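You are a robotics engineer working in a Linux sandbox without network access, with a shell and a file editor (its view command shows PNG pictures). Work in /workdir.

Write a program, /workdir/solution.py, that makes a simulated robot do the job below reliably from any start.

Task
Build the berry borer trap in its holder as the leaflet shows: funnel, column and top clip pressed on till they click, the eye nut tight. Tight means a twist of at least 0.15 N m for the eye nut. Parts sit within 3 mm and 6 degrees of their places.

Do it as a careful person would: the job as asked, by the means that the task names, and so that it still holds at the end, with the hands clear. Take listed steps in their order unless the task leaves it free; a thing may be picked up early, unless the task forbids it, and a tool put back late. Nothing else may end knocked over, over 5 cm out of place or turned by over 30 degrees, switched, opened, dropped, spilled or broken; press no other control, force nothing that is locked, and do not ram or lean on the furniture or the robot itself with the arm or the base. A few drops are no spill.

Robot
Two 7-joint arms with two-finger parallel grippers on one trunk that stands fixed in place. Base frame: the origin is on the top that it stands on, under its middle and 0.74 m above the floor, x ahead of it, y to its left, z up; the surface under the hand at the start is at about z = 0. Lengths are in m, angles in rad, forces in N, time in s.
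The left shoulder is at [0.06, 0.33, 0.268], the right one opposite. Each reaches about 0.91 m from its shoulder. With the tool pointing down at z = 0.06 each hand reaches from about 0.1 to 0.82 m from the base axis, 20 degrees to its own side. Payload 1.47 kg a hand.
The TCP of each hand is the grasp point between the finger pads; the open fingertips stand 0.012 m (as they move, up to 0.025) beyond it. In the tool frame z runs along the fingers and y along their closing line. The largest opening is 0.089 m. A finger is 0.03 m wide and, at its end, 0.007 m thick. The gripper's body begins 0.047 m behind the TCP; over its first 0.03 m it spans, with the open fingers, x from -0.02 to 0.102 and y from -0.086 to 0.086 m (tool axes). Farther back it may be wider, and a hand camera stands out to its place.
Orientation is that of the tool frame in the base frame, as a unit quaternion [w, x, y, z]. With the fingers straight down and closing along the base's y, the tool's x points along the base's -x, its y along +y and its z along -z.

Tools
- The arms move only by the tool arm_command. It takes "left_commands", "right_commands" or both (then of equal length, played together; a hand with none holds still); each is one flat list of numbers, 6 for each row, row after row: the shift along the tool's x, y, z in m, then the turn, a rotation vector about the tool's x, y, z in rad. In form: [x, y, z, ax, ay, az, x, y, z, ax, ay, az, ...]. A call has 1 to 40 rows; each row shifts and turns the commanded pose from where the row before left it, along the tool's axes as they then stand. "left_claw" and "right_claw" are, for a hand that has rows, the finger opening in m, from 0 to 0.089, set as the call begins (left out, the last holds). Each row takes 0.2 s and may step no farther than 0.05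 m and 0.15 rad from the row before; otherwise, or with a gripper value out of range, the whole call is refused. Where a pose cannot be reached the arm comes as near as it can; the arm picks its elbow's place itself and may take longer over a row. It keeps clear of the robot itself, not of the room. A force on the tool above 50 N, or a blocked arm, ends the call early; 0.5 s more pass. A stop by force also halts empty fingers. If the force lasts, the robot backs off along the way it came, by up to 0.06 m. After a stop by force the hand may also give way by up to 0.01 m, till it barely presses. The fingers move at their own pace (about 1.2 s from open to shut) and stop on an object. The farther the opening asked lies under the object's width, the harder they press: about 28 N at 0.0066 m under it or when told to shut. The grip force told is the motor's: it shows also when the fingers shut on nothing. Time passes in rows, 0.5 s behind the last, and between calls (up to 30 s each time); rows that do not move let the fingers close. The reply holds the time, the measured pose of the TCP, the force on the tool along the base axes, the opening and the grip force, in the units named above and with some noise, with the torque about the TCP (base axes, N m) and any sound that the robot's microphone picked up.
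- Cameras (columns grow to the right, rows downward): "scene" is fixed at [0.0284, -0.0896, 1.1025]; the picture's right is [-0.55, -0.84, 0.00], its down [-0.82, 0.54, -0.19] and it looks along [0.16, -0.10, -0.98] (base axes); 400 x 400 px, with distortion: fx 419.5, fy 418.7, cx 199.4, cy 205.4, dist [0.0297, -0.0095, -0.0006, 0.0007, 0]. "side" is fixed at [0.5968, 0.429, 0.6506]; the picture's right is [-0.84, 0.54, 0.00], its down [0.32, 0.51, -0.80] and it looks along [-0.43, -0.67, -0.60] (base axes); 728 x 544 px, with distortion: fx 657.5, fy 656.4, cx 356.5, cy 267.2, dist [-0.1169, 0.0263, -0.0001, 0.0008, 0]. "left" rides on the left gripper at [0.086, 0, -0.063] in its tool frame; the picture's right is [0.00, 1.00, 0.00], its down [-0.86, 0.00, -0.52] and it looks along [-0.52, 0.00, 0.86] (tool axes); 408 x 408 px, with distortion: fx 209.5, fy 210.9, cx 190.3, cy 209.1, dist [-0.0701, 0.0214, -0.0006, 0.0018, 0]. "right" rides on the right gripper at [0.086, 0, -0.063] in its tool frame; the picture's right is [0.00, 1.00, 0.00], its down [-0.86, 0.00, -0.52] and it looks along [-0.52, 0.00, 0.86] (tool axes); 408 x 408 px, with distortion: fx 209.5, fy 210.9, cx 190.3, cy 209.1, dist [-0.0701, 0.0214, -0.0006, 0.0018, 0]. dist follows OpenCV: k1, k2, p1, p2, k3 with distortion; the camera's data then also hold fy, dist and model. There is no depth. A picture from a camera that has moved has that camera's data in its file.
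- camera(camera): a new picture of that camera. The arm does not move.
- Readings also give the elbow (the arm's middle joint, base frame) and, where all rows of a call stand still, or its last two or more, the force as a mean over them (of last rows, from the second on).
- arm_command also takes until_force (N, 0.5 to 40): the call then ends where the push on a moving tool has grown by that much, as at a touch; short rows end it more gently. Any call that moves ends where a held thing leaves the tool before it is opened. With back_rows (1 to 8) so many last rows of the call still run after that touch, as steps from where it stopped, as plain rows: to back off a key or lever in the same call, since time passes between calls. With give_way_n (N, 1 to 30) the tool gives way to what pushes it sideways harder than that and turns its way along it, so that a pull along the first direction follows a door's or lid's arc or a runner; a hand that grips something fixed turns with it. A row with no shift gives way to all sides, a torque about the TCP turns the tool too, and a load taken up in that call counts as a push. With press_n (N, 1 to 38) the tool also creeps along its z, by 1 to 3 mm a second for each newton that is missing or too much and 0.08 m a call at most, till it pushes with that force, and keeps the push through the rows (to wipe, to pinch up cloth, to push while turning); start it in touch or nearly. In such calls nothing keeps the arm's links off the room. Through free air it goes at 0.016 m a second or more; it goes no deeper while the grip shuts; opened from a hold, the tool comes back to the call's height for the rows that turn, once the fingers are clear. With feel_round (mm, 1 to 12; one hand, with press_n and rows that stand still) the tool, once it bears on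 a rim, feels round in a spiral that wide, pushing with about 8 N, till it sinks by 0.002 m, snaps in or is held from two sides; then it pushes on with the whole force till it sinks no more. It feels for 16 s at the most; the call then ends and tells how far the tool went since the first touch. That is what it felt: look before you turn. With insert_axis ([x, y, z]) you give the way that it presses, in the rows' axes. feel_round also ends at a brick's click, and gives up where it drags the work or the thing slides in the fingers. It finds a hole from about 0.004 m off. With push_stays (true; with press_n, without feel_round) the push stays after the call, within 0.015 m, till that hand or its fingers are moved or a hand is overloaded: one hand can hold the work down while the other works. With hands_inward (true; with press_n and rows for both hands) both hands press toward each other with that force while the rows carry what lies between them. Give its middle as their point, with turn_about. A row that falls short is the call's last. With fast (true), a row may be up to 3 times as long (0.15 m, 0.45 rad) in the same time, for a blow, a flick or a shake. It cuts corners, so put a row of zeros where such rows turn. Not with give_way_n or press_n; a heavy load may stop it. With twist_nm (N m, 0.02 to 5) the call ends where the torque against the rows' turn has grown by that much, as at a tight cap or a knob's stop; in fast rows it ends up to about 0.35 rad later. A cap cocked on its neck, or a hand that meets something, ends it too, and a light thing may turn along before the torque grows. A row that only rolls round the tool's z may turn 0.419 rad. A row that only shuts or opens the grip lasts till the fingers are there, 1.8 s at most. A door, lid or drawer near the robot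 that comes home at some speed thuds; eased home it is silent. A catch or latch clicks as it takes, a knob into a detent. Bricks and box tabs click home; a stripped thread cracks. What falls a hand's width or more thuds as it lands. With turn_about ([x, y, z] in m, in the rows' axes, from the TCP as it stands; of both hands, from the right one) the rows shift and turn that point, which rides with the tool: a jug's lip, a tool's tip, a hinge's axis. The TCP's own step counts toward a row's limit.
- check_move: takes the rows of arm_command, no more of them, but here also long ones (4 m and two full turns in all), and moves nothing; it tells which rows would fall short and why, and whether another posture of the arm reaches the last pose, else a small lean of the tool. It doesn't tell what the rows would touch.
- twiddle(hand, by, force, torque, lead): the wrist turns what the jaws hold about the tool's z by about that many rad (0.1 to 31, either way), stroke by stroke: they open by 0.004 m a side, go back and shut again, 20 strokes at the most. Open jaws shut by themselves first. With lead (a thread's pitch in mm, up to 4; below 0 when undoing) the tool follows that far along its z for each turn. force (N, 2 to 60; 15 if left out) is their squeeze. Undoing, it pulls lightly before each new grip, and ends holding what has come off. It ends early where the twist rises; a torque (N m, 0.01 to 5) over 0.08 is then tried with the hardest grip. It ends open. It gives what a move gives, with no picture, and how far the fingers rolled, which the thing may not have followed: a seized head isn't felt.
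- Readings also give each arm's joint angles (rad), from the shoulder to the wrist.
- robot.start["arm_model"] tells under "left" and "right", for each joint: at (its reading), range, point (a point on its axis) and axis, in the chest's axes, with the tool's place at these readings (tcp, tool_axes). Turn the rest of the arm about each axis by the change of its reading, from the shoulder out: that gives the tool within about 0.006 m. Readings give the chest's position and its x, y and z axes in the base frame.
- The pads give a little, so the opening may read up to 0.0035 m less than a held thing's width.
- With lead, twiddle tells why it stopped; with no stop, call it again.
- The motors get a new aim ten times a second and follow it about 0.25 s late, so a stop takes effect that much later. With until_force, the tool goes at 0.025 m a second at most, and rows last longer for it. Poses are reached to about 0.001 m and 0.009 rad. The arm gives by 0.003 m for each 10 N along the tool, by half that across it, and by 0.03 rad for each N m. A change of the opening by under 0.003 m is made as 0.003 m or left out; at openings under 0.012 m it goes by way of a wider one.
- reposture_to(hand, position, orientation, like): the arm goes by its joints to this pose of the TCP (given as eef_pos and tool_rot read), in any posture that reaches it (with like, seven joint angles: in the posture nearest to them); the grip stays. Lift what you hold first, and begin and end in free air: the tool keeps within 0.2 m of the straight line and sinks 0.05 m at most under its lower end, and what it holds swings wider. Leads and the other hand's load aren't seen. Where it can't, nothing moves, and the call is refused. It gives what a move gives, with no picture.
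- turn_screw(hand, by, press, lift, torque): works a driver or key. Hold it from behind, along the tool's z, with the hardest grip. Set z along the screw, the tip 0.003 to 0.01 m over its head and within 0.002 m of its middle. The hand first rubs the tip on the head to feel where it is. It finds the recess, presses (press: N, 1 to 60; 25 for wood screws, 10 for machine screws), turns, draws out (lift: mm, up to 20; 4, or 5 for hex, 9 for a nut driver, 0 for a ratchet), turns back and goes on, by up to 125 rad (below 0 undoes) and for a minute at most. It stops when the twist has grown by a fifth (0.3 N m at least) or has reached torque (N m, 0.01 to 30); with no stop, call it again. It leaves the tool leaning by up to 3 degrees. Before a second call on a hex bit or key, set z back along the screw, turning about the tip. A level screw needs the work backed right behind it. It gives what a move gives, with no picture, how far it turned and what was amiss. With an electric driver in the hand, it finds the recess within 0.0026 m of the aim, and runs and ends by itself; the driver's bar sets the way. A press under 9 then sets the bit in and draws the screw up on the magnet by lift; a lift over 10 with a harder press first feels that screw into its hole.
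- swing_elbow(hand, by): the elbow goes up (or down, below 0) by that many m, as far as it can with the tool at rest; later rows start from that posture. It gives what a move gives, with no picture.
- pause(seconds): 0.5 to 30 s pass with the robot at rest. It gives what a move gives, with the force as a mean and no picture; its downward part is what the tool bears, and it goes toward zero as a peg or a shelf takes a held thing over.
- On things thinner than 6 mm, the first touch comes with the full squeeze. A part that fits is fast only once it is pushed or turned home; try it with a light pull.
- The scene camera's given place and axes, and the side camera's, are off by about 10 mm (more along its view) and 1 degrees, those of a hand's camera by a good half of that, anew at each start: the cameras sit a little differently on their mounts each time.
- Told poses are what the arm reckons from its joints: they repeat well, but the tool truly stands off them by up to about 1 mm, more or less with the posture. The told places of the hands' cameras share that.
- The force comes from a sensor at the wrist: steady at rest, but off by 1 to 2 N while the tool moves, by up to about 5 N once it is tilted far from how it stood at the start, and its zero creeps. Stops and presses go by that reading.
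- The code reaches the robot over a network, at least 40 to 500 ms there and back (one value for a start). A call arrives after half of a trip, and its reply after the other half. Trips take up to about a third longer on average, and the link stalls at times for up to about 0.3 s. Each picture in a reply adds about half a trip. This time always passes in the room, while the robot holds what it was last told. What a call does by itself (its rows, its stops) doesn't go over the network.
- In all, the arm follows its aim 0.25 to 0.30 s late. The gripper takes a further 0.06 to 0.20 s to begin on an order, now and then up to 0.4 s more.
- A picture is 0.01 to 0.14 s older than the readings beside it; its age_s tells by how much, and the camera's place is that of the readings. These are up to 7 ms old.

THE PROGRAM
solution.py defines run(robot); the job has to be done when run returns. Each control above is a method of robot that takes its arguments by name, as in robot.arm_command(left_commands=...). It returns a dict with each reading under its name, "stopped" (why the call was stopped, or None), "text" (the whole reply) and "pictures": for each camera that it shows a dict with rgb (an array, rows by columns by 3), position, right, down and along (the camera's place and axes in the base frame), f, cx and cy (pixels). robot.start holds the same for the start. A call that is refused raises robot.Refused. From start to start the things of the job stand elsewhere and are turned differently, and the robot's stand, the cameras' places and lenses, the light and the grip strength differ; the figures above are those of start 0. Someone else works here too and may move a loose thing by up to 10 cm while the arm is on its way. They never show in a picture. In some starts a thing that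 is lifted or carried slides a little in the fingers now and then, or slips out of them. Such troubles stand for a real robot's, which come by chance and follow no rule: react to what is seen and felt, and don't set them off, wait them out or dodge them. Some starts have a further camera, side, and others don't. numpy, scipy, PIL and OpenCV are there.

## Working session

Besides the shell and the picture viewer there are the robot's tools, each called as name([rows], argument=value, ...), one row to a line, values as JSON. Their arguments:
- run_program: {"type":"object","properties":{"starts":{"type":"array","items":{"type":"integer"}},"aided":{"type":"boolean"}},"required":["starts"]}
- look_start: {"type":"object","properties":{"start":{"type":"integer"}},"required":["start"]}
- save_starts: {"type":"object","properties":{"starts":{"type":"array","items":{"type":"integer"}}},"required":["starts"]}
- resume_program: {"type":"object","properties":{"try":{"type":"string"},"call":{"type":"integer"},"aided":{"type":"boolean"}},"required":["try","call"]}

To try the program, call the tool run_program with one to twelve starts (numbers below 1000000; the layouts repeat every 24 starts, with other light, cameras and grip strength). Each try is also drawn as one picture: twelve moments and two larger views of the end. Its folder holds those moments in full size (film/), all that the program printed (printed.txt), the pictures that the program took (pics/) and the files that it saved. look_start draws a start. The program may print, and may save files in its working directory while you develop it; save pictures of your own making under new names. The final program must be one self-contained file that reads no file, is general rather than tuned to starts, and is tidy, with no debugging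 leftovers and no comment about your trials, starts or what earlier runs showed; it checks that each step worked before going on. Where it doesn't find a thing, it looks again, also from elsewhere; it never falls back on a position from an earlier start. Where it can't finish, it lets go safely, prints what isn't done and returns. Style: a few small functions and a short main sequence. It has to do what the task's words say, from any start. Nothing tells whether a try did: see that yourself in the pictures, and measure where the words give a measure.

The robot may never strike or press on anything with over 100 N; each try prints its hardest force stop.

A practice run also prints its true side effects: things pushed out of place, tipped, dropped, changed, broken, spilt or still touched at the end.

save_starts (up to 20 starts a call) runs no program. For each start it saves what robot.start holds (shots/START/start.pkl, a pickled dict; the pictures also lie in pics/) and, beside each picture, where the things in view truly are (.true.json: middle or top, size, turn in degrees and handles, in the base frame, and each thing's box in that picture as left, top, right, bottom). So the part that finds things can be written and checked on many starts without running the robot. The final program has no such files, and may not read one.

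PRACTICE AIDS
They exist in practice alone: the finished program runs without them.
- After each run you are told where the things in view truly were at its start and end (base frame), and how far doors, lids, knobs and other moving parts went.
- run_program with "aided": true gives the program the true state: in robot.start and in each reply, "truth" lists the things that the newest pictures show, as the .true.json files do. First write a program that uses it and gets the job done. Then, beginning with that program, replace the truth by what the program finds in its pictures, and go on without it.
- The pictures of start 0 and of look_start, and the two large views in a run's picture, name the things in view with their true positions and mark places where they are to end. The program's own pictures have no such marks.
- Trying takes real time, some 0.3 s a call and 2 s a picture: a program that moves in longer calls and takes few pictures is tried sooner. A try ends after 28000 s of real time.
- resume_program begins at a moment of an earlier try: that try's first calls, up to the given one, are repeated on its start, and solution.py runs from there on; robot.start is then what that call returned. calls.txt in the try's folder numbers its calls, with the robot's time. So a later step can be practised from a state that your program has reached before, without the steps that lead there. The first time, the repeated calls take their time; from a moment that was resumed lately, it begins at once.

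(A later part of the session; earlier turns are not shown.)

```bash
cd /workdir && cat src/e_arms.py
```

```text
# ---------------------------------------------------------------- arms

CAMERA = pose((0.086, 0, -0.063), unit(np.array([[0, 1, 0], [-0.856, 0, -0.517], [-0.517, 0, 0.856]])).T)


class Chain:
    """Kinematics of one arm, for many postures at once."""

    def __init__(self, start, hand):
        model = start["arm_model"][hand]
        chest = pose(start["chest position"], np.array(start["chest axes"]).T)
        self.at, (self.low, self.high) = np.array(model["at"]), np.array(model["range"]).T
        self.points = apply(chest, np.array(model["point"]))
        self.axes = unit(np.array(model["axis"]) @ chest[:3, :3].T)
        self.tool = chest @ pose(model["tcp"], Rotation.from_matrix(np.array(model["tool_axes"]).T).as_matrix())
        x, y, _ = self.points[0]
        self.base = np.array([(x, y, z, 0.066) for z in (0, 0.05, 0.1, 0.15, 0.2)] + [(x - 0.075, y, 0.03, 0.035)])

    def forward(self, q):
        """Tool poses, joint points and joint axes of the postures q."""
        R, t = np.tile(np.eye(3), (len(q), 1, 1)), np.zeros((len(q), 3))
        points, axes = np.empty((2, len(q), 7, 3))
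        for i, angle in enumerate((q - self.at).T):
            points[:, i], axes[:, i] = R @ self.points[i] + t, R @ self.axes[i]
            R = R @ Rotation.from_rotvec(angle[:, None] * self.axes[i]).as_matrix()
            t = points[:, i] - R @ self.points[i]
        T = np.tile(np.eye(4), (len(q), 1, 1))
        T[:, :3, :3], T[:, :3, 3] = R, t
        return T @ self.tool, points, axes

    def spare(self, q):
        """How far each posture is from the nearest joint limit."""
        return np.minimum(q - self.low, self.high - q).min(-1)

    def solve(self, goals, q, rounds=10, swivel=None):
        """Postures near q that reach the goals, and whether they do; swivel draws the third joint to a value."""
        for i in range(rounds):
            T, points, axes = self.forward(q)
            error = np.c_[goals[:, :3, 3] - T[:, :3, 3], 0.3 * turn_of(goals @ T.transpose(0, 2, 1))][..., None]
            J = np.concatenate([np.cross(axes, T[:, None, :3, 3] - points), 0.3 * axes], 2).transpose(0, 2, 1)
            wish = np.zeros((len(q), 7, 1))
            if swivel is not None and i < rounds - 6:
                wish[:, 2, 0] = swivel - q[:, 2]
            Jt = J.transpose(0, 2, 1)
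            step = (wish + Jt @ np.linalg.solve(J @ Jt + 2e-4 * np.eye(6), error - J @ wish))[..., 0]
            q = q + step * np.minimum(1, 0.5 / (np.abs(step).max(1, keepdims=True) + 1e-9))
            if swivel is not None:
                q[:, 4::2] = (q[:, 4::2] + PI) % (2 * PI) - PI
        return q, (np.linalg.norm(error[..., 0], axis=1) < MM) & (self.spare(q) > 0.07)

    def postures(self, goals):
        """Postures that reach the goals, with several elbow swivels and wrist flips, and their goals' indices."""
        index, swivel, flip = np.array(list(itertools.product(range(len(goals)), (0, -0.6, 0.6), (0, 1)))).T
        index, sense = index.astype(int), np.sign(self.axes[0, 2])
        wrist = goals[index, :3, 3] - 0.25 * goals[index, :3, 2] - self.points[0]
        q = np.tile([0, -0.2, 0, 1.8, 0, 1.4, 0], (len(index), 1))
        q[:, 0] = (np.arctan2(wrist[:, 1], wrist[:, 0]) - 0.9 * swivel) * sense
        q[:, 2], q[:, 4], q[:, 5] = swivel * sense, flip * PI, 1.4 - 2.4 * flip
        roll = self.forward(q)[0][:, :3, :3].transpose(0, 2, 1) @ goals[index, :3, :3]
        q[:, 6] = np.arctan2(roll[:, 1, 0] - roll[:, 0, 1], roll[:, 0, 0] + roll[:, 1, 1]) * sense
        q, good = self.solve(goals[index], q, 22, swivel * sense)
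        return index[good], q[good]

    def links(self, q):
        """The tool poses, and balls that cover the shoulder and upper arm, the forearm, and the wrist."""
        T, p, a = self.forward(q)
        upper = [(p[:, 1] + s * a[:, 1], 0.068) for s in (-0.035, 0.035)]
        upper += [(p[:, 1] + s * (p[:, 3] - p[:, 1]), 0.085) for s in (0.35, 0.7)]
        fore = [(p[:, 3] + s * (p[:, 5] - p[:, 3]), r) for s, r in ((0, 0.1), (0.25, 0.1), (0.5, 0.085), (0.75, 0.08))]
        wrist = [(p[:, 5], 0.075)] + [(p[:, 6] - s * T[:, :3, 2], 0.055) for s in (0.1, 0.04)]
        return T, *(np.stack([np.c_[c, np.full(len(q), r)] for c, r in part], 1) for part in (upper, fore, wrist))


class Arm:
    """One arm with its gripper and its camera."""

    def __init__(self, cell, hand):
        self.cell, self.hand, self.chain = cell, hand, Chain(cell.state, hand)
        self.aim = self.tool  # the commanded pose, from which rows count
        self.mount = Slack((4 * MM, 4 * MM, 10 * MM), 0.7)  # how the camera truly sits
        self.load = self.hold = None  # the held thing, and its pose in the tool frame
        self.failures = []  # tool poses that it did not get to

    def reading(self, name):
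        return np.array(self.cell.state[f"{self.hand}_{name}"])

    @property
    def other(self):
        return next(arm for arm in self.cell.arms if arm is not self)

    @property
    def tool(self):
        return pose(self.reading("eef_pos"), Rotation.from_quat(np.roll(self.reading("tool_rot"), -1)).as_matrix())

    @property
    def posture(self):
        return self.reading("joint angles")

    def tool_balls(self):
        balls = hand_balls(self.reading("width"))
        return np.vstack([balls, carried(self.hold, self.load.kind.shape.balls)]) if self.load else balls

    def body(self, q=None, tool_balls=None):
        """Balls that cover the arm, its hand and its load: as it stands, or in given postures."""
        T, *links = self.chain.links(self.posture[None] if q is None else q)
        balls = np.concatenate([*links, carried(T, self.tool_balls() if tool_balls is None else tool_balls)], 1)
        return balls[0] if q is None else balls

    def others_balls(self, beside):
        """The part of the other arm that cannot make way, and further balls."""
        return np.vstack([self.other.chain.base, [*self.other.chain.points[1], 0.11]] + ([] if beside is None else [beside]))

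    def room(self, q, tool_balls, things, beside=None):
        """For each posture, the least distance to some things, to the robot itself and to further balls."""
        T, upper, fore, wrist = self.chain.links(q)
        hand = np.concatenate([wrist, carried(T, tool_balls)], 1)
        moving = np.concatenate([upper[:, 2:], fore, hand], 1)
        return np.min([room_among(moving, things), room_between(moving, self.others_balls(beside)),
                       room_between(hand, self.chain.base), room_between(hand, upper),
                       room_between(hand[:, 3:], fore[:, :3]) + 0.03], 0)

    def reach(self, ways, tool_balls, things, costs=0.0, beside=None, count=60):
        """For the cheapest of some ways, the best posture to begin each, and the cost: infinite where there is none.

        A way is a row of tool poses, short straight moves apart.
        """
        balls = np.broadcast_to(tool_balls, (len(ways), *tool_balls.shape[-2:]))
        best, totals, costs = np.zeros((len(ways), 7)), np.full(len(ways), np.inf), np.broadcast_to(costs, len(ways))
        tried = np.argsort(costs, kind="stable")[:np.isfinite(costs).sum()]
        for k in (1, 0)[-ways.shape[1]:]:
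            hands = carried(ways[tried[:25 * count], k], balls[tried[:25 * count]])
            tried = tried[:25 * count][(room_among(hands, things, MM) > 0)
                                       & (room_between(hands, self.others_balls(beside)) > 0)]
        tried = tried[:count]
        if len(tried):
            index, q = self.chain.postures(ways[tried, 0])
            index, further, room, spare = tried[index], q, np.inf, np.inf
            for poses in np.moveaxis(ways[index], 1, 0) if len(q) else ():
                before, (further, good) = further, self.chain.solve(poses, further, 8)
                good &= np.abs(further - before).max(1) < 1
                room = np.minimum(room, np.where(good, self.room(further, balls[index], things, beside), -1))
                spare = np.minimum(spare, self.chain.spare(further))
            cost = (0.4 * np.abs(q[:, 2]) + 0.1 * np.abs(q[:, 4]) + 0.03 * np.abs(q - self.posture).sum(1)
                    + 3 * np.maximum(0.3 - spare, 0) + np.where(room > 0, 0.004 / (room + 0.003), np.inf))
            order = np.argsort(-cost)
            best[index[order]], totals[index[order]] = q[order], cost[order]
        return best, totals + costs + self.doubts(ways)

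    def doubts(self, ways):
        """A cost for each way that is like one that has failed."""
        gaps = [gap(ways, failed) for failed in self.failures]
        return sum(2 * ((distance < 0.02) & (angle < 0.3)).any(1) for distance, angle in gaps)

    def steer(self, goal, control, **arguments):
        """Call a control that takes the tool toward a pose; tells why the move was stopped, if it was."""
        stopped = self.cell.call(control, **arguments)["stopped"]
        self.aim = between(goal, self.tool, 0.3 if gap(goal, self.tool)[0] < 1.2 * MM and not stopped else 1)
        if self.load:
            self.load.pose = self.tool @ self.hold
        for arm in self.cell.arms:
            if arm.load and arm.reading("width") < MM:
                self.cell.lose(arm.load)
        return stopped

    def glide(self, goal, step=0.025, turn=0.1, **options):
        """Move straight toward a pose, in rows of a given size; tells why the move was stopped, if it was."""
        distance, angle = gap(self.aim, goal)
        count = max(1, int(np.ceil(max(distance / step, angle / turn))))
        way = [between(self.aim, goal, i / count) for i in range(min(count, 40) + 1)]
        rows = [inv(a) @ b for a, b in zip(way, way[1:])]
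        commands = {f"{self.hand}_commands": [round(float(v), 7) for row in rows for v in (*row[:3, 3], *turn_of(row))]}
        stopped = self.steer(way[-1], "arm_command", **commands, **options)
        if count > 40 and not stopped and gap(way[-1], self.tool)[0] < 5 * MM:
            return self.glide(goal, step, turn, **options)
        return stopped

    def move(self, goal):
        """Move straight to a pose through free air."""
        for _ in range(2):
            stopped = self.glide(goal)
            if stopped and "left the tool" not in stopped:  # which is also said of a thing that was only pressed on
                break
            if gap(goal, self.tool)[0] < 4 * MM:
                return
        self.failures.append(goal)
        raise Trouble(f"the {self.hand} hand did not get there ({stopped or 'out of reach'})")

    def touch(self, goal, force, step=1.5 * MM):
        """Move slowly toward a pose, till something pushes back; tells whether it did."""
        return bool(self.glide(goal, step, until_force=force))

    def roll(self, goal, step, **options):
        """Roll about the tool's z, in steps of an angle, to a pose; tells whether the twist stopped it."""
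        change = inv(self.aim) @ goal
        angle = np.sign(step) * ((np.sign(step) * turn_of(change)[2] + 1) % (2 * PI) - 1)
        count = max(1, int(np.ceil(angle / step)))
        rows = [(*spin(Z, -angle * k / count)[:3, :3] @ change[:3, 3] / count, 0, 0, angle / count) for k in range(count)]
        return "torque" in (self.steer(goal, "arm_command", **{f"{self.hand}_commands": np.ravel(rows).tolist()}, **options) or "")

    def open(self, width):
        if abs(width - self.reading("width")) > 1.5 * MM:
            self.glide(self.aim, **{f"{self.hand}_claw": float(np.clip(width, 0, WIDEST))})

    def back_off(self, part):
        """If the hand is close to something, or to where a part was, draw it straight up or back along the fingers."""
        poses = np.array([self.tool, shift(z=0.06) @ self.tool, self.tool @ shift(z=-0.05)])
        things = self.cell.obstacles(part) + ([] if self.cell.carrier(part) else [part])
        room = room_among(carried(poses, self.tool_balls()), things, 0.02)
        if room.argmax():
            self.glide(poses[room.argmax()], 5 * MM, until_force=10)

    def leg_is_free(self, a, b, ends, room_at, berth):
        """Whether the joints may run straight from a to b; less room will do near the ends (x, y, z, room)."""
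        q = np.linspace(a, b, int(np.abs(a - b).max() / 0.04) + 3)
        path = self.chain.forward(q)[0][:, :3, 3]
        astray = cdist(path, np.linspace(path[0], path[-1], 20)).min(1).max()
        if astray > 0.17 or path[:, 2].min() < min(path[0, 2], path[-1, 2]) - 0.04:
            return False
        need = np.minimum((0.15 * cdist(path, ends[:, :3]) + ends[:, 3] - 2 * MM).min(1), berth)
        return (room_at(q) > need).all()

    def waypoints(self, ends, count):
        """Postures to travel by: the ends drawn back, up, inward and aside, and others scattered about and between them."""
        random, tools = self.cell.random, self.chain.forward(ends)[0]
        inward = np.array([0.35, self.chain.points[0, 1] / 2, 0])
        moved = [pose(rise * Z + pull * (inward - T[:3, 3] * [1, 1, 0])) @ T @ shift(z=-back) for T in tools
                 for back, rise, pull in ((0, 0.05, 0), (0, 0.14, 0), (0.07, 0, 0), (0.12, 0.1, 0), (0, 0.2, 0.4))]
        some = np.maximum(random.integers(-len(ends), len(ends), count // 4), 0)
        moved += [pose(random.normal(0.04 * Z, 0.05)) @ T for T in tools[some]]
        q, good = self.chain.solve(np.array(moved), np.vstack([np.repeat(ends, 5, 0), ends[some]]))
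        a, b = random.choice(q[:5], count), random.choice(q[5:5 * len(ends)], count)
        share, spread = random.uniform((-0.3, 0.1), (1.3, 0.55), (count, 2)).T[..., None]
        scattered = a + np.clip(share, 0, 1) * (b - a) + spread * random.normal(size=(count, 7))
        return np.vstack([q[good], scattered[self.chain.spare(scattered) > 0.07]])

    def go_by_joints(self, q):
        T = self.chain.forward(q[None])[0][0]
        quaternion = np.roll(Rotation.from_matrix(T[:3, :3]).as_quat(), 1)
        stopped = self.steer(T, "reposture_to", hand=self.hand, position=T[:3, 3].tolist(),
                             orientation=quaternion.tolist(), like=q.tolist())
        if stopped:
            raise Trouble(f"the {self.hand} arm was stopped on its way ({stopped})")

    def travel(self, goals, costs, count, berth):
        """Take a short free way over so many waypoints to one of some postures, the cheap first; tells which, or None."""
        balls, things, beside = self.tool_balls(), self.cell.obstacles(self.load), self.other.body()

        def room_at(q):
            return self.room(q, balls, things, beside)

        nodes = np.vstack([self.posture, goals])
        ends = np.c_[self.chain.forward(nodes)[0][:, :3, 3], room_at(nodes)]
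        costs = np.where(ends[1:, 3] > 0, 4 * costs, np.inf)
        ends, waypoints = ends[np.r_[True, ends[1:, 3] > 0]], self.waypoints(nodes, count)
        nodes = np.vstack([nodes, waypoints[room_at(waypoints) > 0.01]])
        lengths, here, free = cdist(*[nodes * [1.5, 1.5, 1, 1, 0.6, 0.6, 0.3]] * 2) + 0.5, 0, set()
        for _ in range(3 * count):
            distances, before = dijkstra(lengths, indices=here, return_predecessors=True)
            totals = distances[1:len(goals) + 1] + costs
            way = [totals.argmin() + 1]
            if way == [here] or np.isinf(totals.min()):
                break
            while way[0] != here:
                way.insert(0, before[way[0]])
            leg = next((leg for leg in zip(way, way[1:]) if leg not in free), None)
            if leg and self.leg_is_free(*nodes[list(leg)], ends, room_at, berth):
                free.add(leg)
                continue
            if not leg:
                try:
                    self.go_by_joints(nodes[way[1]])
                    here = way[1]
                    continue
                except self.cell.robot.Refused:
                    leg = here, way[1]
            lengths[leg] = lengths[leg[::-1]] = np.inf
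            lengths[:, list(leg)] += 0.15  # so that a hard goal is given up for an easier one
        return here - 1 if 0 < here <= len(goals) else None

    def make_room(self, q, way, margin):
        """Have the other arm retire if it is within a margin of a way that begins in a posture."""
        wanted = self.body(self.chain.solve(way, np.tile(q, (len(way), 1)))[0]).reshape(-1, 4)
        if room_between(wanted, self.other.body()) < margin and not self.other.retire(wanted):
            self.retire()
            self.other.retire(wanted)

    def go_to_any(self, ways, costs=0.0, beside=None, tool_balls=None):
        """Go to the beginning of the most convenient of some ways; tells which, or None.

        The other arm makes room, unless the ways are to lead past given balls.
        """
        tool_balls, things = self.tool_balls() if tool_balls is None else tool_balls, self.cell.obstacles(self.load)
        for count, margin, berth in ((50, 0.012, 0.025), (400, 0.3, 0.01)):
            q, totals = self.reach(ways, tool_balls, things, costs, beside, count)
            if beside is None and np.isfinite(totals.min()):
                self.make_room(q[totals.argmin()], ways[totals.argmin()], margin)
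                q, totals = self.reach(ways, tool_balls, things, np.where(np.isfinite(totals), costs, np.inf), self.other.body(), count)
            best = np.argsort(totals)[:np.isfinite(totals).sum()]
            best = best[~np.tril(cdist(q[best, :6], q[best, :6]) < 0.3, -1).any(1)][:12]
            reached = self.travel(q[best], totals[best], count // 2 + 20, berth) if len(best) else None
            if reached is not None:
                return best[reached]
        return None

    def retire(self, wanted=np.zeros((0, 4))):
        """Go up and to the arm's own side, out of the other's way and of the room that it wants; tells whether it did."""
        choices = np.array(list(itertools.product(range(-15, 106, 20), (0.3, 0.2), (0.35, 0.5), range(4))))
        side, base = np.sign(self.chain.points[0, 1]), self.chain.points[0] * [1, 1, 0]
        goals = np.array([pose(base, side * swing * DEG * Z) @ shift(out, 0, high) @ DOWN @ spin(Z, roll * PI / 2)
                          for swing, out, high, roll in choices])
        costs = np.abs(choices[:, :3] - (55, 0.3, 0.35)) @ (0.01, 2, 2)
        return self.go_to_any(goals[:, None], costs, np.vstack([self.other.body(), wanted])) is not None

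    def look(self):
        robot = [arm.chain.base for arm in self.cell.arms]
        robot += [arm.body(None, hand_balls(arm.reading("width"))[:-2 if arm is self else None]) for arm in self.cell.arms]
        return View(self.cell.call("camera", camera=self.hand)["pictures"][self.hand], self.mount, np.vstack(robot))
```

```bash
cd /workdir && cat src/f_cell.py
```

```text
# ---------------------------------------------------------------- the work cell

class Cell:
    """The robot and what is known of its surroundings."""

    def __init__(self, robot):
        self.robot, self.state, self.sounds = robot, dict(robot.start), []
        self.random = np.random.default_rng(0)
        self.arms = [Arm(self, "left"), Arm(self, "right")]
        self.room = [Thing(BENCH, np.eye(4)), Thing(CLUTTER, np.eye(4))]
        self.things = [Thing(MAST, np.eye(4))]  # all whose place is known
        self.trap = []  # the holder and the parts that are set
        self.slots = []  # the vanes' places in the rack

    def call(self, control, **arguments):
        reply = getattr(self.robot, control)(**arguments)
        self.state.update(reply)
        self.sounds += [line for line in reply["text"].splitlines() if line.startswith("heard")]
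        return reply

    def heard(self, sound):
        return any(sound in line for line in self.sounds)

    def obstacles(self, but=None):
        return self.room + besides(but, self.things)

    def carrier(self, part):
        return next((arm for arm in self.arms if arm.load is part), None)

    def lose(self, part, why="is not where it was"):
        """Give up what is known of a part's place, so that it is sought anew."""
        for arm in self.arms:
            if arm.load is part:
                arm.load = None
        self.things.remove(part)
        raise Trouble(f"the {part.name} {why}")

    def look_at(self, target, distance, elevation, shunned=(), arms=None, beside=None):
        """A new picture of a point, if one can be had: from about so far and high, across the shunned directions."""
        choices = np.array(list(itertools.product(np.arange(16) * PI / 8, elevation + np.array([0, -0.22, 0.22]),
                                                  distance * np.array([1, 1.25, 1.55]), np.arange(4) * PI / 2)))
        cameras = np.array([pose(target) @ spin(Z, azimuth) @ spin(X, PI / 2 + high) @ shift(z=-far) @ spin(Z, roll)
                            @ spin(X, -0.15) for azimuth, high, far, roll in choices])
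        ways, sights = (cameras @ inv(CAMERA))[:, None], cameras[:, :3, 3] - target
        lines = np.dstack([target + np.linspace(0.4, 1, 10)[:, None] * sights[:, None], np.full((len(ways), 10), 0.015)])
        cosines = [unit(sights[:, :2]) @ unit(direction[:2] + 1e-9) for direction in shunned]
        costs = (2 * np.abs(choices[:, 1] - elevation) + 2 * (choices[:, 2] / distance - 1)
                 + sum(2 * cosine ** 2 + 2 * (cosine > 0.85) for cosine in cosines)
                 + 4 * (room_among(lines, self.things) < 0)
                 + (0 if beside is None else 4 * (room_between(lines, beside) < 0)))
        plans = []
        for arm in arms or self.arms:
            own = costs + 0.5 * (1 - ways[:, 0, :3, 2] @ unit(target - arm.chain.points[1] - 0.3 * Z))
            plans.append((0 if arms else arm.reach(ways, arm.tool_balls(), self.obstacles(), own)[1].min(), arm, own))
        for _, arm, own in sorted(plans, key=FIRST):
            if arm.go_to_any(ways, own, beside) is not None:
                return [arm.look()]
        return []

    def look_round(self, target, distance, elevation):
        """New pictures of a point from three sides, less what is known in them."""
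        views = []
        for _ in range(3):
            views += self.look_at(target, distance, elevation, [view.eye - target for view in views])
        return [view.without(self.things) for view in views]

    def seek(self, thing, places=()):
        """Look for a thing round where it was, then all over the bench; whatever may be it is looked at closely."""
        kind, last, views = thing.kind, thing.middle * [1, 1, 0], []
        stations = [np.array([x, y, 0]) for x in (0.15, 0.5) for y in (-0.55, -0.18, 0.2)]
        alike = [other for other in self.things if other.kind.berth or other.kind.colour is kind.colour]
        hiding = [apply(other.pose @ turn, np.array([25, 25, 55]) * MM)
                  for other in alike if other.kind is FUNNEL for turn in spins(4)]
        for rounds, station in enumerate([last] + sorted(stations, key=lambda station: np.linalg.norm(station - last))):
            views += self.look_round(station, 0.32, 1.1)
            spots = [*likely_spots(kind, np.arange(0.01, 0.24, 0.02), views, alike)[:2],
                     *likely_spots(kind, [0.01], views, self.things)[:2 + rounds]]
            for where in (spots[:1], spots[1:], hiding):
                rating, found = best_sighting(kind, places, where, views, self.things)
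                if rating > 0.1:
                    views += self.look_round(found.middle, 0.15 + kind.shape.radius, 0.9)
                    rating, found = best_sighting(kind, places, [found.middle], views, self.things)
                    if rating > max(0.26 - 0.02 * rounds, PLAUSIBLE):
                        thing.pose = found.pose
                        self.things.append(thing)
                        return thing
        raise Trouble(f"the {thing.name} is nowhere to be seen")

    def find(self, kind, views):
        """Find a thing that stands in its usual way in some pictures, else seek it."""
        best = 0.0, Thing(kind, shift(0.35, -0.15))
        for result in usual_sightings(kind, views, self.things):
            best = max(best, result, key=FIRST)
            if best[0] > SURE:
                self.things.append(best[1])
                return best[1]
        return self.seek(best[1], [best[1].pose])

    def panorama(self):
        for arm in self.arms:
            arm.glide(shift(z=0.4 - arm.tool[2, 3]) @ arm.aim)
        views = []
        for roll, arm in itertools.product(spins(4), self.arms):
            station = shift(0.32, 0.62 * arm.chain.points[0, 1], 0.4) @ spin(Z, 0.3) @ roll @ DOWN
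            arm.go_to_any(station[None, None], beside=arm.other.body())
            views.append(arm.look())
        return views

    def adjust(self, views, things, reaches):
        """Fit things on the bench and the cameras' mounts together."""
        slacks = [Slack(*ON_BENCH, pose(thing.middle), [thing]) for thing in things]
        fit(views, things, slacks + list(dict.fromkeys(view.mount for view in views)), self.things, reaches)

    def calibrate(self, arm, holder, views):
        """Find how a camera sits: add close pictures of the holder to the views, and fit them from many guesses."""
        for _ in range(2):
            views += self.look_at(holder.middle, 0.2, 1.0, [views[-1].eye - holder.middle], [arm])
        own, best = [view for view in views if view.mount is arm.mount], (0, np.zeros(6), holder.pose)
        for holder.pose in [holder.pose] * 16:
            arm.mount.found = best[1] + 0.7 * self.random.normal(size=6)
            self.adjust(own, [holder], (14, 14, 10, 10, 7, 7, 4, 4, 2.5, 1.5))
            best = max(best, (agreement(holder, own, self.things)[0], arm.mount.found, holder.pose), key=FIRST)
        _, arm.mount.found, holder.pose = best
        for view in own:
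            view.drift.found = np.zeros(6)

    def find_vanes(self, views):
        """Find the four vanes, as one row that may at first be seen a slot off, and their rack."""
        row = self.find(ROW, views)
        self.things.remove(row)
        row = max([sighting(ROW, row.pose @ shift(y=k * SLOT_PITCH), views, self.things) for k in range(-2, 3)], key=FIRST)[1]
        self.slots = [row.pose @ slot for slot in SLOTS]
        vanes = [Thing(VANE, slot) for slot in self.slots]
        racks = [Thing(RACK, row.pose @ shift(y=side * SLOT_PITCH / 2)) for side in (-1, 1)]
        self.things += vanes + [max(racks, key=lambda rack: agreement(rack, views, self.things + vanes)[0])]
        return vanes

    def survey(self, kinds):
        """Find the holder, the leaflet and the wall behind it, calibrate the cameras, and find the parts."""
        views = self.panorama()
        leaflet = self.find(LEAFLET, views)
        back = leaflet.pose[:3, 1]
        depth = max([leaflet.middle @ back + 0.13] + [arm.chain.points[0] @ back + 0.17 for arm in self.arms])
        self.room[1:] = Thing(WALL, pose(depth * back, leaflet.pose[:3, :3])), Thing(CLUTTER, shift(-0.3, 0, -0.19))
        holder = self.find(HOLDER, views)
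        self.trap = [holder]
        for arm in self.arms:
            self.calibrate(arm, holder, views)
        search(leaflet, views, self.things, pose(leaflet.middle), 0.015, 0, ON_BENCH)
        vanes = self.find_vanes(views)
        parts = [self.find(kind, views) for kind in kinds]
        self.adjust(views, [holder] + parts, (2.5, 2.5, 1.5, 1.5))
        self.room.pop()
        return parts + vanes

    def see_again(self, part, views):
        """Fit a loose part to close pictures; tells whether it is there."""
        turn = PI if 0.2 < lean_of(part.pose) < PI - 0.2 else PI / max(part.kind.symmetry, 4)
        return search(part, views, self.things, pose(part.middle), 10 * MM, turn, ON_BENCH, 1.15) > PLAUSIBLE

    def trap_slacks(self):
        """The jar has play in the holder, and each part may sit a little off with all that it bears."""
        return [Slack(*((0.6 * MM, (0.5, 0.5, 1.5)) if thing.kind is JAR else (0.3 * MM, 0.2)), thing.pose,
                      self.trap[i:] if thing.kind in (JAR, FUNNEL, COLUMN, CLIP) else [thing])
                for i, thing in enumerate(self.trap) if i]

    def see_load(self, arm, views):
        """Measure where a held part is against the trap, wherever it has slid; tells whether it was seen."""
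        part = arm.load
        frame = pose(part.middle, (arm.tool @ spin(X, PI / 2))[:3, :3])
        fit(views, self.trap, self.trap_slacks(), self.things)
        rating = search(part, views, self.things, frame, 22 * MM, 0.7, IN_HAND, 1.15)
        if part.kind.rolls:
            rating = search(part, views, self.things, part.pose, 0, PI / part.kind.symmetry, (MM, (1, 1, 15)), 1.03)
        if rating < PLAUSIBLE:
            part.pose = arm.tool @ arm.hold
            return False
        fit(views, self.trap + [part], self.trap_slacks() + [Slack(*narrowed(IN_HAND), frame, [part])], self.things)
        arm.hold = inv(arm.tool) @ part.pose
        return True
```

```bash
cd /workdir && cat src/g_job.py
```

```text
# ---------------------------------------------------------------- the leaflet's steps

@dataclass(eq=False)
class Step:
    """A part's seat. Lengths are in mm."""
    kind: Kind
    on: Kind  # the part that bears it
    place: np.ndarray  # its pose in that part's frame
    entry: float  # how far above its seat it first meets the trap
    low: float  # how far above its seat it may stop and yet be let go
    drop: float = 0.0  # how far above its seat the fingers can go no farther
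    wide: float = 0.0  # how far outward it keeps till it enters
    press: tuple = ()  # for a part that clicks: the height and the opening at which the fingertips press on it

    def seats(self, trap, height=0.0, aside=(0, 0)):
        """All poses in which the part sits alike, or is alike so far off its seat."""
        bearer = next(thing for thing in trap if thing.kind is self.on)
        alike = spins(12 if self.kind is NUT else self.kind.symmetry)
        return bearer.pose @ self.place @ pose(np.r_[aside, height] * MM) @ alike

    def seat(self, trap, part, height=0.0, aside=(0, 0)):
        seats = self.seats(trap, height, aside)
        return seats[gap(seats, part.pose)[1].argmin()]

    def offset(self, trap, part):
        """How far a part is from its seat: sideways and upward."""
        x, y, z = (inv(self.seats(trap)[0]) @ part.pose)[:3, 3] / MM
        return np.hypot(x, y), z

    def bears(self, trap, part, height=2.5):
        """Whether a part stands upright on its seat, or no higher than so far above it."""
        aside, above = self.offset(trap, part)
        return aside < 2.5 and -2.5 < above < height and lean_of(part.pose) < 6 * DEG


STEPS = [Step(JAR, HOLDER, shift(z=8 * MM), entry=25, low=18),
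         Step(STRAINER, JAR, shift(z=4 * MM), entry=58, low=30),
         Step(FUNNEL, JAR, shift(z=52 * MM), entry=10, low=6, press=(68.2, 0)),
         Step(COLUMN, FUNNEL, shift(z=50 * MM), entry=18.2, low=10, press=(85, 10)),
         *[Step(VANE, COLUMN, turn @ shift(x=36.8 * MM), entry=73, low=20, wide=2.5) for turn in spins(4)],
         Step(VIAL, COLUMN, shift(z=48 * MM), entry=37, low=28, drop=14),
         Step(CLIP, COLUMN, shift(z=75 * MM), entry=10, low=6, press=(33, 10)),
         Step(ROOF, CLIP, shift(z=18 * MM), entry=39, low=8),
         Step(NUT, CLIP, shift(z=49 * MM), entry=8, low=5)]

BACK, LIFT, HOVER = 0.07, 0.08, 0.04
PITCH, TIGHT = 1 * MM, 0.22
PECKS = (0, 0), (0, 0.9), (0, -0.9), (-1, 0), (1, 0), (-0.9, 1.5), (-0.9, -1.5)  # mm


# ---------------------------------------------------------------- choosing grips

def tilt_cost(tools):
    return 0.5 * lean_of(tools, -Z) ** 2


def open_hands(grips):
    return hand_balls(grips["width"] + AJAR)


def variants(kind, grips):
    """The grips, once for each turn in which the part looks alike."""
    grips = np.repeat(grips, kind.symmetry)
    grips["tool"] = np.tile(spins(kind.symmetry), (len(grips) // kind.symmetry, 1, 1)) @ grips["tool"]
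    return grips


def picking_ways(part, grips):
    goals = part.pose @ grips["tool"]
    before = goals @ shift(z=-BACK)
    return np.stack([before, goals, np.where(grips["rough"][:, None, None], before, shift(z=LIFT) @ goals)], 1)


def setting_ways(cell, step, tools):
    """For tool poses in the part's frame and each seat, the way down to it and off, and the cost of the tool's tilt."""
    goals = (step.seats(cell.trap, step.drop) @ tools[:, None]).reshape(-1, 4, 4)
    above = shift(z=(step.entry - step.drop) * MM + HOVER) @ goals
    return np.stack([above, goals, goals @ shift(z=-0.05)], 1), tilt_cost(goals)


def setting_costs(cell, arm, step, part, hints, count):
    """For each of a part's grips, the cost of setting it with an arm; those with low hints are tried first."""
    grips = part.kind.grips
    ways, costs = setting_ways(cell, step, grips["tool"])
    seats = len(ways) // len(grips)
    totals = arm.reach(ways, np.repeat(open_hands(grips), seats, 0), cell.obstacles(part),
                       costs + np.repeat(grips["cost"] + hints, seats), count=count)[1]
    return totals.reshape(-1, seats).min(1) - hints


def takers(kind, costs, givers):
    """The grips that set a part best, and their costs for each of the giver's hands: infinite where hands would meet."""
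    best = np.argsort(costs)[:96 // kind.symmetry]
    grips = kind.grips[best]
    grips["cost"] = costs[best]
    grips = variants(kind, grips)
    hands = carried(grips["tool"], open_hands(grips))
    room = np.array([room_between(hands, giver) for giver in givers])
    return grips, grips["cost"] + np.where(room > MM, 0.004 / np.maximum(room, MM), np.inf)


def plan_pick(cell, step, part):
    """The cost of picking a part, the arm, and grips by which it can be set, if need be by way of the other hand."""
    kind, plans = part.kind, []
    grips = variants(kind, kind.grips)
    ways = picking_ways(part, grips)
    hints = np.minimum(tilt_cost(ways[:, 1]).reshape(-1, kind.symmetry).min(1), 2)
    for count, handed in ((80, False), (400, True)):
        setting = {arm: setting_costs(cell, arm, step, part, hints, count) if step else kind.grips["cost"]
                   for arm in cell.arms}
        for arm in cell.arms:
            onward = setting[arm]
            if handed:
                givers = carried(kind.grips["tool"], open_hands(kind.grips))
                onward = np.minimum(onward, 2 + kind.grips["cost"] + takers(kind, setting[arm.other], givers)[1].min(1))
            grips["cost"] = tilt_cost(ways[:, 1]) + np.repeat(onward, kind.symmetry)
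            totals = arm.reach(ways, open_hands(grips), cell.obstacles(part), grips["cost"], count=count)[1]
            plans.append((totals.min(), arm, grips[totals < totals.min() + 1]))
        plans.sort(key=FIRST)
        if plans[0][0] < 4:
            break
    return plans[0]


def rough_grips(part):
    """Grips from above across any side of a part, good enough to get it out of a corner."""
    points, centre = apply(part.pose, part.kind.shape.edges[0]), apply(part.pose, part.kind.shape.filling.mean(0))
    grips = []
    for turn, tilt, lean, aside in itertools.product(spins(24), np.arange(-3, 4) * 0.3, (0, -0.35, 0.35), (0, -1, 1, -2, 2)):
        tip = pose(centre) @ turn @ spin(X, lean) @ spin(Y, tilt) @ DOWN @ shift(x=aside * (0.003 + part.kind.shape.radius / 6))
        tip = tip @ shift(z=min((tip[2, 3] - 15 * MM * abs(tip[2, 0]) - 0.5 * MM) / -tip[2, 2], 8 * MM))
        x, y, z = apply(inv(tip), points).T
        held, beyond = (y[(np.abs(x) < 15 * MM + more) & (z < more)] for more in (-0.5 * MM, 2 * MM))
        if len(held) and np.ptp(beyond) < min(np.ptp(held) + 6 * MM, WIDEST - AJAR):
            tool = tip @ shift(0, (held.max() + held.min()) / 2, -tip_depth(np.ptp(held)))
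            grips.append((inv(part.pose) @ tool, np.ptp(held), tilt_cost(tool) + abs(lean) + 0.3 * abs(aside), True))
    return np.array(grips, GRIP)


def plan_rough_pick(cell, part):
    grips, plans = rough_grips(part), []
    for arm in cell.arms:
        totals = arm.reach(picking_ways(part, grips), open_hands(grips), cell.obstacles(part), grips["cost"], count=200)[1]
        plans.append((totals.min(initial=np.inf), arm, grips[np.isfinite(totals)]))
    return min(plans, key=FIRST)


def meeting_places(cell, giver, grips):
    """Ways for the giver's hand where the other can take its load by one of some grips, and their costs."""
    taker, part = giver.other, giver.load
    poses = np.tile(np.eye(4), (6000, 1, 1))
    poses[:, :3, :3] = Rotation.from_quat(cell.random.normal(size=(len(poses), 4))).as_matrix()
    places = poses[:, :3, 3] = cell.random.uniform((0.22, -0.3, 0.14), (0.5, 0.3, 0.26), (len(poses), 3))
    grips = cell.random.choice(grips, len(poses))
    giving, taking = poses @ inv(giver.hold), poses @ grips["tool"]
    costs = grips["cost"] + 20 * np.maximum(0.18 - np.linalg.norm((places - cell.trap[0].middle)[:, :2], axis=1), 0)
    for arm, tools in ((giver, giving), (taker, taking)):
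        costs += 2 - 2 * (tools[:, :3, 2] * unit(places - arm.chain.points[1] - 0.15 * Z)).sum(1)
    giving, taking = np.stack([giving, giving @ shift(z=-0.05)], 1), np.stack([taking @ shift(z=-BACK), taking], 1)
    takers_q, costs = taker.reach(taking, open_hands(grips), cell.obstacles(part), costs, count=150)
    givers_q, costs = giver.reach(giving, giver.tool_balls(), cell.obstacles(part), costs, count=150)
    good = np.isfinite(costs)
    links = [np.concatenate(arm.chain.links(q[good])[1:], 1) for arm, q in ((giver, givers_q), (taker, takers_q))]
    costs[good] += np.where(room_between(*links) > 0.02, 0, np.inf)
    return giving, costs


# ---------------------------------------------------------------- handling parts

def grasp(arm, part, grip):
    """Go in along the fingers and shut them on a part."""
    goal = part.pose @ grip["tool"]
    arm.move(goal @ shift(z=-0.8 * BACK))
    arm.touch(goal, 6, 5 * MM)
    if gap(goal, arm.tool)[0] < 3 * MM:
        arm.open(0)
        width = arm.reading("width")
        if width > MM and (grip["rough"] or -4 * MM < width - grip["width"] < 2.5 * MM):
            arm.load, arm.hold = part, inv(grip["tool"])
            return
        arm.open(grip["width"] + AJAR)
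    arm.failures.append(goal)
    arm.glide(goal @ shift(z=-BACK))
    raise Trouble(f"the {arm.hand} hand got no hold of the {part.name}")


def release(arm):
    arm.load = None
    arm.open(arm.reading("width") + AJAR)
    arm.move(arm.aim @ shift(z=-0.05))


def bring_a_hand(cell, ways, width):
    """Bring one of the hands, opened so far, to the beginning of one of some ways; returns the arm and the way."""
    for arm in sorted(cell.arms, key=lambda arm: gap(arm.tool, ways[0, 0])[0] + lean_of(arm.tool, -Z)):
        best = arm.go_to_any(ways, tool_balls=hand_balls(width))
        if best is not None:
            arm.open(width)
            return arm, ways[best]
    raise Trouble("no hand can get at the part")


def pick(cell, step, part):
    """Look at a part from close by, and lift it."""
    for _ in range(4):
        _, arm, grips = plan_pick(cell, step, part)
        if not len(grips):
            _, arm, grips = plan_rough_pick(cell, part)
        if not len(grips):
            cell.lose(part, "offers no grip")
        ways = picking_ways(part, grips)
        arm.open(grips["width"].min() + AJAR)
        best = arm.go_to_any(ways, grips["cost"], tool_balls=open_hands(grips))
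        if best is None:
            arm.failures += list(ways[:, 0])
            continue
        arm.open(grips[best]["width"] + AJAR)
        if not cell.see_again(part, [arm.look()]):
            cell.lose(part)
        alike = variants(part.kind, grips[[best]])
        ways = picking_ways(part, alike)
        best = gap(ways[:, 0], arm.tool)[1].argmin()
        room = room_among(carried(ways[best, 1], open_hands(alike[best])), cell.obstacles(part))
        if is_near(ways[best, 0], arm.tool) and room > -MM:
            grasp(arm, part, alike[best])
            arm.glide(ways[best, 2])
            if not alike[best]["rough"]:
                return arm
            put_down(cell, arm)
            cell.lose(part, "was moved into the open")
    raise Trouble(f"the {part.name} could not be picked")


def hand_over(cell, step, giver):
    """Pass a part to the other hand, in a grip by which it can be set."""
    taker, part = giver.other, giver.load

    def givers_hand():
        return carried(inv(giver.hold), hand_balls(giver.reading("width") + AJAR))

    setting = setting_costs(cell, taker, step, part, 0, 400)
    for _ in range(4):
        grips, (costs,) = takers(part.kind, setting, [givers_hand()])
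        grips["cost"] = costs
        grips = grips[costs < costs.min() + 0.5]
        if not len(grips) or giver.go_to_any(*meeting_places(cell, giver, grips)) is None:
            continue
        links = np.concatenate(giver.chain.links(giver.posture[None])[1:], 1)[0]
        best = taker.go_to_any(picking_ways(part, grips)[:, :2], grips["cost"], links, open_hands(grips))
        if best is None:
            giver.failures.append(giver.tool)
            continue
        taker.open(grips[best]["width"] + AJAR)
        if not cell.see_load(giver, [taker.look(), giver.look()]):
            break
        room = room_between(carried(grips[best]["tool"], open_hands(grips[best])), givers_hand())
        if is_near(picking_ways(part, grips)[best, 0], taker.tool) and room > -MM:
            grasp(taker, part, grips[best])
            return release(giver)
    put_down(cell, giver)
    raise Trouble(f"the {part.name} could not be passed to the other hand")


def put_down(cell, arm):
    """Lay a held part on a free place of the bench, between the robot and the leaflet."""
    part, kind = arm.load, arm.load.kind
    leaflet = next(thing for thing in cell.things if thing.kind is LEAFLET)
    corners = np.vstack([each.chain.base[0, :3] for each in cell.arms] + [apply(leaflet.pose, x * X) for x in (-0.3, 0.3)])
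    spots = cell.random.dirichlet([0.7] * 4, 400) @ corners * [1, 1, 0]
    balls = np.c_[spots + 0.06 * Z, np.full(len(spots), kind.shape.radius)][:, None]
    room = np.minimum(room_among(balls, cell.obstacles(part)[1:], 0.07),
                      room_between(balls, np.vstack([each.chain.base for each in cell.arms])) - 0.08)
    far = np.abs(np.linalg.norm(spots - cell.trap[0].middle, axis=1) - 0.22)
    spots = spots[np.argsort(far - 10 * room)[:5]]
    places, costs = zip(*[(pose(spot) @ turn @ rest @ like, 0.3 * min(i, 1)) for spot in spots for turn in spins(8)
                          for i, rest in enumerate(kind.rests) for like in spins(kind.symmetry)])
    anyhow = [pose(spot + kind.shape.radius * Z) @ turn @ DOWN @ arm.hold for spot in spots for turn in spins(8)]
    goals = np.array([*places, *anyhow]) @ inv(arm.hold)
    ways = np.stack([shift(z=HOVER + kind.shape.radius) @ goals, goals, goals @ shift(z=-0.05)], 1)
    costs = tilt_cost(goals) + [*costs, *[4] * len(anyhow)]
    best = arm.go_to_any(ways, costs, tool_balls=hand_balls(arm.reading("width") + AJAR))
    if best is None:
        raise Trouble(f"there is no way to put the {part.name} down")
    arm.touch(shift(z=-0.06) @ goals[best], 3, 2.5 * MM)
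    release(arm)
    part.pose = goals[best] @ arm.hold


def clear_holder(cell, parts):
    """Move aside the parts that the growing trap would make hard to get at."""
    later = copy.copy(cell)
    later.trap = cell.trap[:1]
    for done, (step, part) in enumerate(zip(STEPS, parts)):
        later.things = [thing for thing in cell.things if thing not in parts[:done]] + later.trap[1:]
        if np.linalg.norm(part.middle - cell.trap[0].middle) < 0.17 and done > 2 and part.kind is not VANE:
            if plan_pick(later, step, part)[0] > max(plan_pick(cell, None, part)[0] + 4.5, 6):
                persist(cell, part, lambda: put_down(cell, cell.carrier(part) or pick(cell, None, part)))
        later.trap.append(Thing(step.kind, step.seats(later.trap)[0]))


# ---------------------------------------------------------------- setting parts

def watch(cell, arm, step, shunned):
    """A picture from the other hand of where a part enters its seat."""
    seat = step.seats(cell.trap)[0]
    body = arm.body(None, hand_balls(arm.reading("width") + AJAR))
    down = max(0.0, arm.load.pose[2, 3] - seat[2, 3])
    beside = np.vstack([body + [0, 0, -share * down, 0.004] for share in (0, 0.5, 1)])
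    arm.other.open(WIDEST)
    return cell.look_at(apply(seat, (step.entry + 10) * MM * Z), 0.19, 0.4, [shunned], [arm.other], beside)


def tool_over(cell, arm, step, height, aside=(0, 0)):
    """The tool pose that puts the load so many mm off its seat."""
    return step.seat(cell.trap, arm.load, height, aside) @ inv(arm.hold)


def present(cell, step, part):
    """Bring a held part over its seat and measure it there from several sides; returns the arm that holds it."""
    for _ in range(4):
        arm = cell.carrier(part)
        ways, costs = setting_ways(cell, step, inv(arm.hold)[None])
        hand = hand_balls(arm.reading("width") + AJAR)
        if arm.go_to_any(ways, np.where(costs + arm.doubts(ways) < 3, costs, np.inf), tool_balls=hand) is None:
            hand_over(cell, step, arm)
            continue
        views = watch(cell, arm, step, np.cross(Z, arm.tool[:3, 1])) + [arm.look()]
        if not cell.see_load(arm, views):
            views += watch(cell, arm, step, views[0].eye - part.middle)
            if not cell.see_load(arm, views):
                put_down(cell, arm)
                raise Trouble(f"the {part.name} does not show in the hand")
        room = room_among(carried(tool_over(cell, arm, step, step.drop), hand), cell.obstacles(part))
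        if is_near(tool_over(cell, arm, step, step.entry + HOVER / MM), arm.tool) and room > -MM:
            close = step.entry + 10, (step.wide, 0)
            arm.touch(tool_over(cell, arm, step, *close), 4, 5 * MM)
            views = [arm.other.look()]
            views += watch(cell, arm, step, views[0].eye - part.middle) + [arm.look()]
            if cell.see_load(arm, views) and gap(step.seat(cell.trap, part, *close), part.pose)[0] < 4 * MM:
                return arm
            arm.touch(shift(z=HOVER) @ arm.aim, 6, 5 * MM)
    raise Trouble(f"the {part.name} could not be brought over its seat")


def lower(cell, arm, step):
    """Lower a held part into its seat; where it catches, try a little to the sides."""
    part, height = arm.load, step.entry
    for aside in PECKS:
        arm.touch(tool_over(cell, arm, step, height + 3, aside), 5)
        free = arm.reading("force")[2]
        arm.touch(tool_over(cell, arm, step, step.drop - 3, aside), 3)
        height = step.offset(cell.trap, part)[1]
        if height < step.low:
            return
        arm.touch(tool_over(cell, arm, step, height + 3, aside), 8)
        if step.kind is NUT and arm.reading("force")[2] < free - 1.4:  # it is on the thread: the trap hangs on it
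            arm.glide(tool_over(cell, arm, step, height, aside))
            return
    arm.failures.append(tool_over(cell, arm, step, step.drop))
    arm.touch(tool_over(cell, arm, step, step.entry + 25), 8, 5 * MM)
    raise Trouble(f"the {part.name} catches {height:.0f} mm above its seat")


def press_home(cell, step, part):
    """Press on a part with the fingertips till it clicks."""
    height, width = np.array(step.press) * MM
    goals = part.pose @ spins(4) @ shift(z=height) @ DOWN @ shift(z=-tip_depth(width))
    arm, way = bring_a_hand(cell, np.stack([shift(z=z) @ goals for z in (0.025, 3 * MM)], 1), width)
    arm.touch(shift(z=-0.01) @ way[1], 4)
    cell.call("arm_command", **{f"{arm.hand}_commands": [0.0] * 6 * 12}, press_n=38)
    arm.move(shift(z=0.025) @ way[0])


def screw(cell, part):
    """Turn the nut down the stud by half turns till it is tight."""
    goals = part.pose @ spins(2) @ shift(z=17 * MM) @ DOWN @ shift(z=-tip_depth(6 * MM))
    rolls = [goals @ spin(Z, angle) for angle in np.linspace(0, PI + 0.3, 5)]
    arm, way = bring_a_hand(cell, np.stack([shift(z=HOVER) @ goals, *rolls], 1), 0.04)
    arm.touch(way[1], 4, 5 * MM)
    tight, strokes = False, 0
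    while not tight and strokes < 14:
        start = way[1] @ shift(z=min(strokes, 8) * PITCH / 2)
        arm.roll(start, -0.4)
        arm.open(0)
        tight = (arm.roll(start @ shift(z=PITCH / 2) @ spin(Z, PI), 0.1, twist_nm=TIGHT)
                 and arm.roll(arm.aim @ spin(Z, 0.3), 0.02, twist_nm=TIGHT))
        arm.open(0.04)
        strokes += 1
    arm.move(shift(z=0.05) @ arm.aim)
    if not tight:
        raise Trouble("the eye nut does not get tight")


def is_seated(cell, step, part, views):
    """Fit a part that was let go at its seat to the pictures; tells whether it sits there."""
    seat = part.pose = step.seat(cell.trap, part)
    fit(views, cell.trap, cell.trap_slacks(), cell.things)
    upright = pose(part.middle, seat[:3, :3]) @ spin(X, PI / 2)
    rating = search(part, views, cell.things, upright, 16 * MM, 0, (3 * MM, 1), trust=1.2)
    return rating > PLAUSIBLE and step.bears(cell.trap, part)


def check_seat(cell, step, part):
    """Make sure that a part sits in its place, looking from more sides while it does not seem to."""
    views, middle = [arm.look() for arm in cell.arms], part.middle
    for looks in range(3):
        if looks:
            views += cell.look_at(middle, 0.19, 0.5, [views[-1].eye - middle])
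        if is_seated(cell, step, part, views):
            return
    cell.lose(part)


def set_part(cell, step, part):
    if not cell.carrier(part) and not step.bears(cell.trap, part, step.low if step.press or step.kind is NUT else 2.5):
        pick(cell, step, part)
    if cell.carrier(part):
        arm = present(cell, step, part)
        lower(cell, arm, step)
        release(arm)
    if step.press and not cell.heard("snap"):
        press_home(cell, step, part)
    if step.kind is NUT:
        screw(cell, part)
    check_seat(cell, step, part)
    if step.press and not cell.heard("snap"):
        raise Trouble(f"the {part.name} did not click")
    part.pose = step.seat(cell.trap, part)
    cell.trap.append(part)


def persist(cell, part, work, seats=()):
    """Do some work with a part; after each trouble, draw the hands back, find the part if it is lost, and try again."""
    for _ in range(10):
        try:
            if part not in cell.things:
                slots = [slot for slot in cell.slots if all(gap(slot, thing.pose)[0] > 8 * MM for thing in cell.things)]
                cell.seek(part, [*seats] + (slots if part.kind is VANE else []))
            return work()
        except Trouble as trouble:
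            print(trouble)
            for arm in cell.arms:
                arm.back_off(part)
    raise Trouble(f"the {part.name} could not be handled")


def mount(cell, step, part):
    cell.sounds.clear()
    for arm in cell.arms:
        arm.failures.clear()
    persist(cell, part, lambda: set_part(cell, step, part), step.seats(cell.trap)[:1])


def run(robot):
    cell = Cell(robot)
    try:
        found = cell.survey([FUNNEL, ROOF, JAR, COLUMN, CLIP, STRAINER, VIAL, NUT])
        parts = sorted(found, key=lambda part: [step.kind for step in STEPS].index(part.kind))
        clear_holder(cell, parts)
        for step, part in zip(STEPS, parts):
            mount(cell, step, part)
    except Trouble as trouble:
        left = [step.kind.name for step in STEPS[max(len(cell.trap) - 1, 0):]]
        print(f"Stopped: {trouble}. Not done: {', '.join(left)}.")
    for arm in cell.arms:
        if arm.load:
            put_down(cell, arm)
        arm.retire()
```

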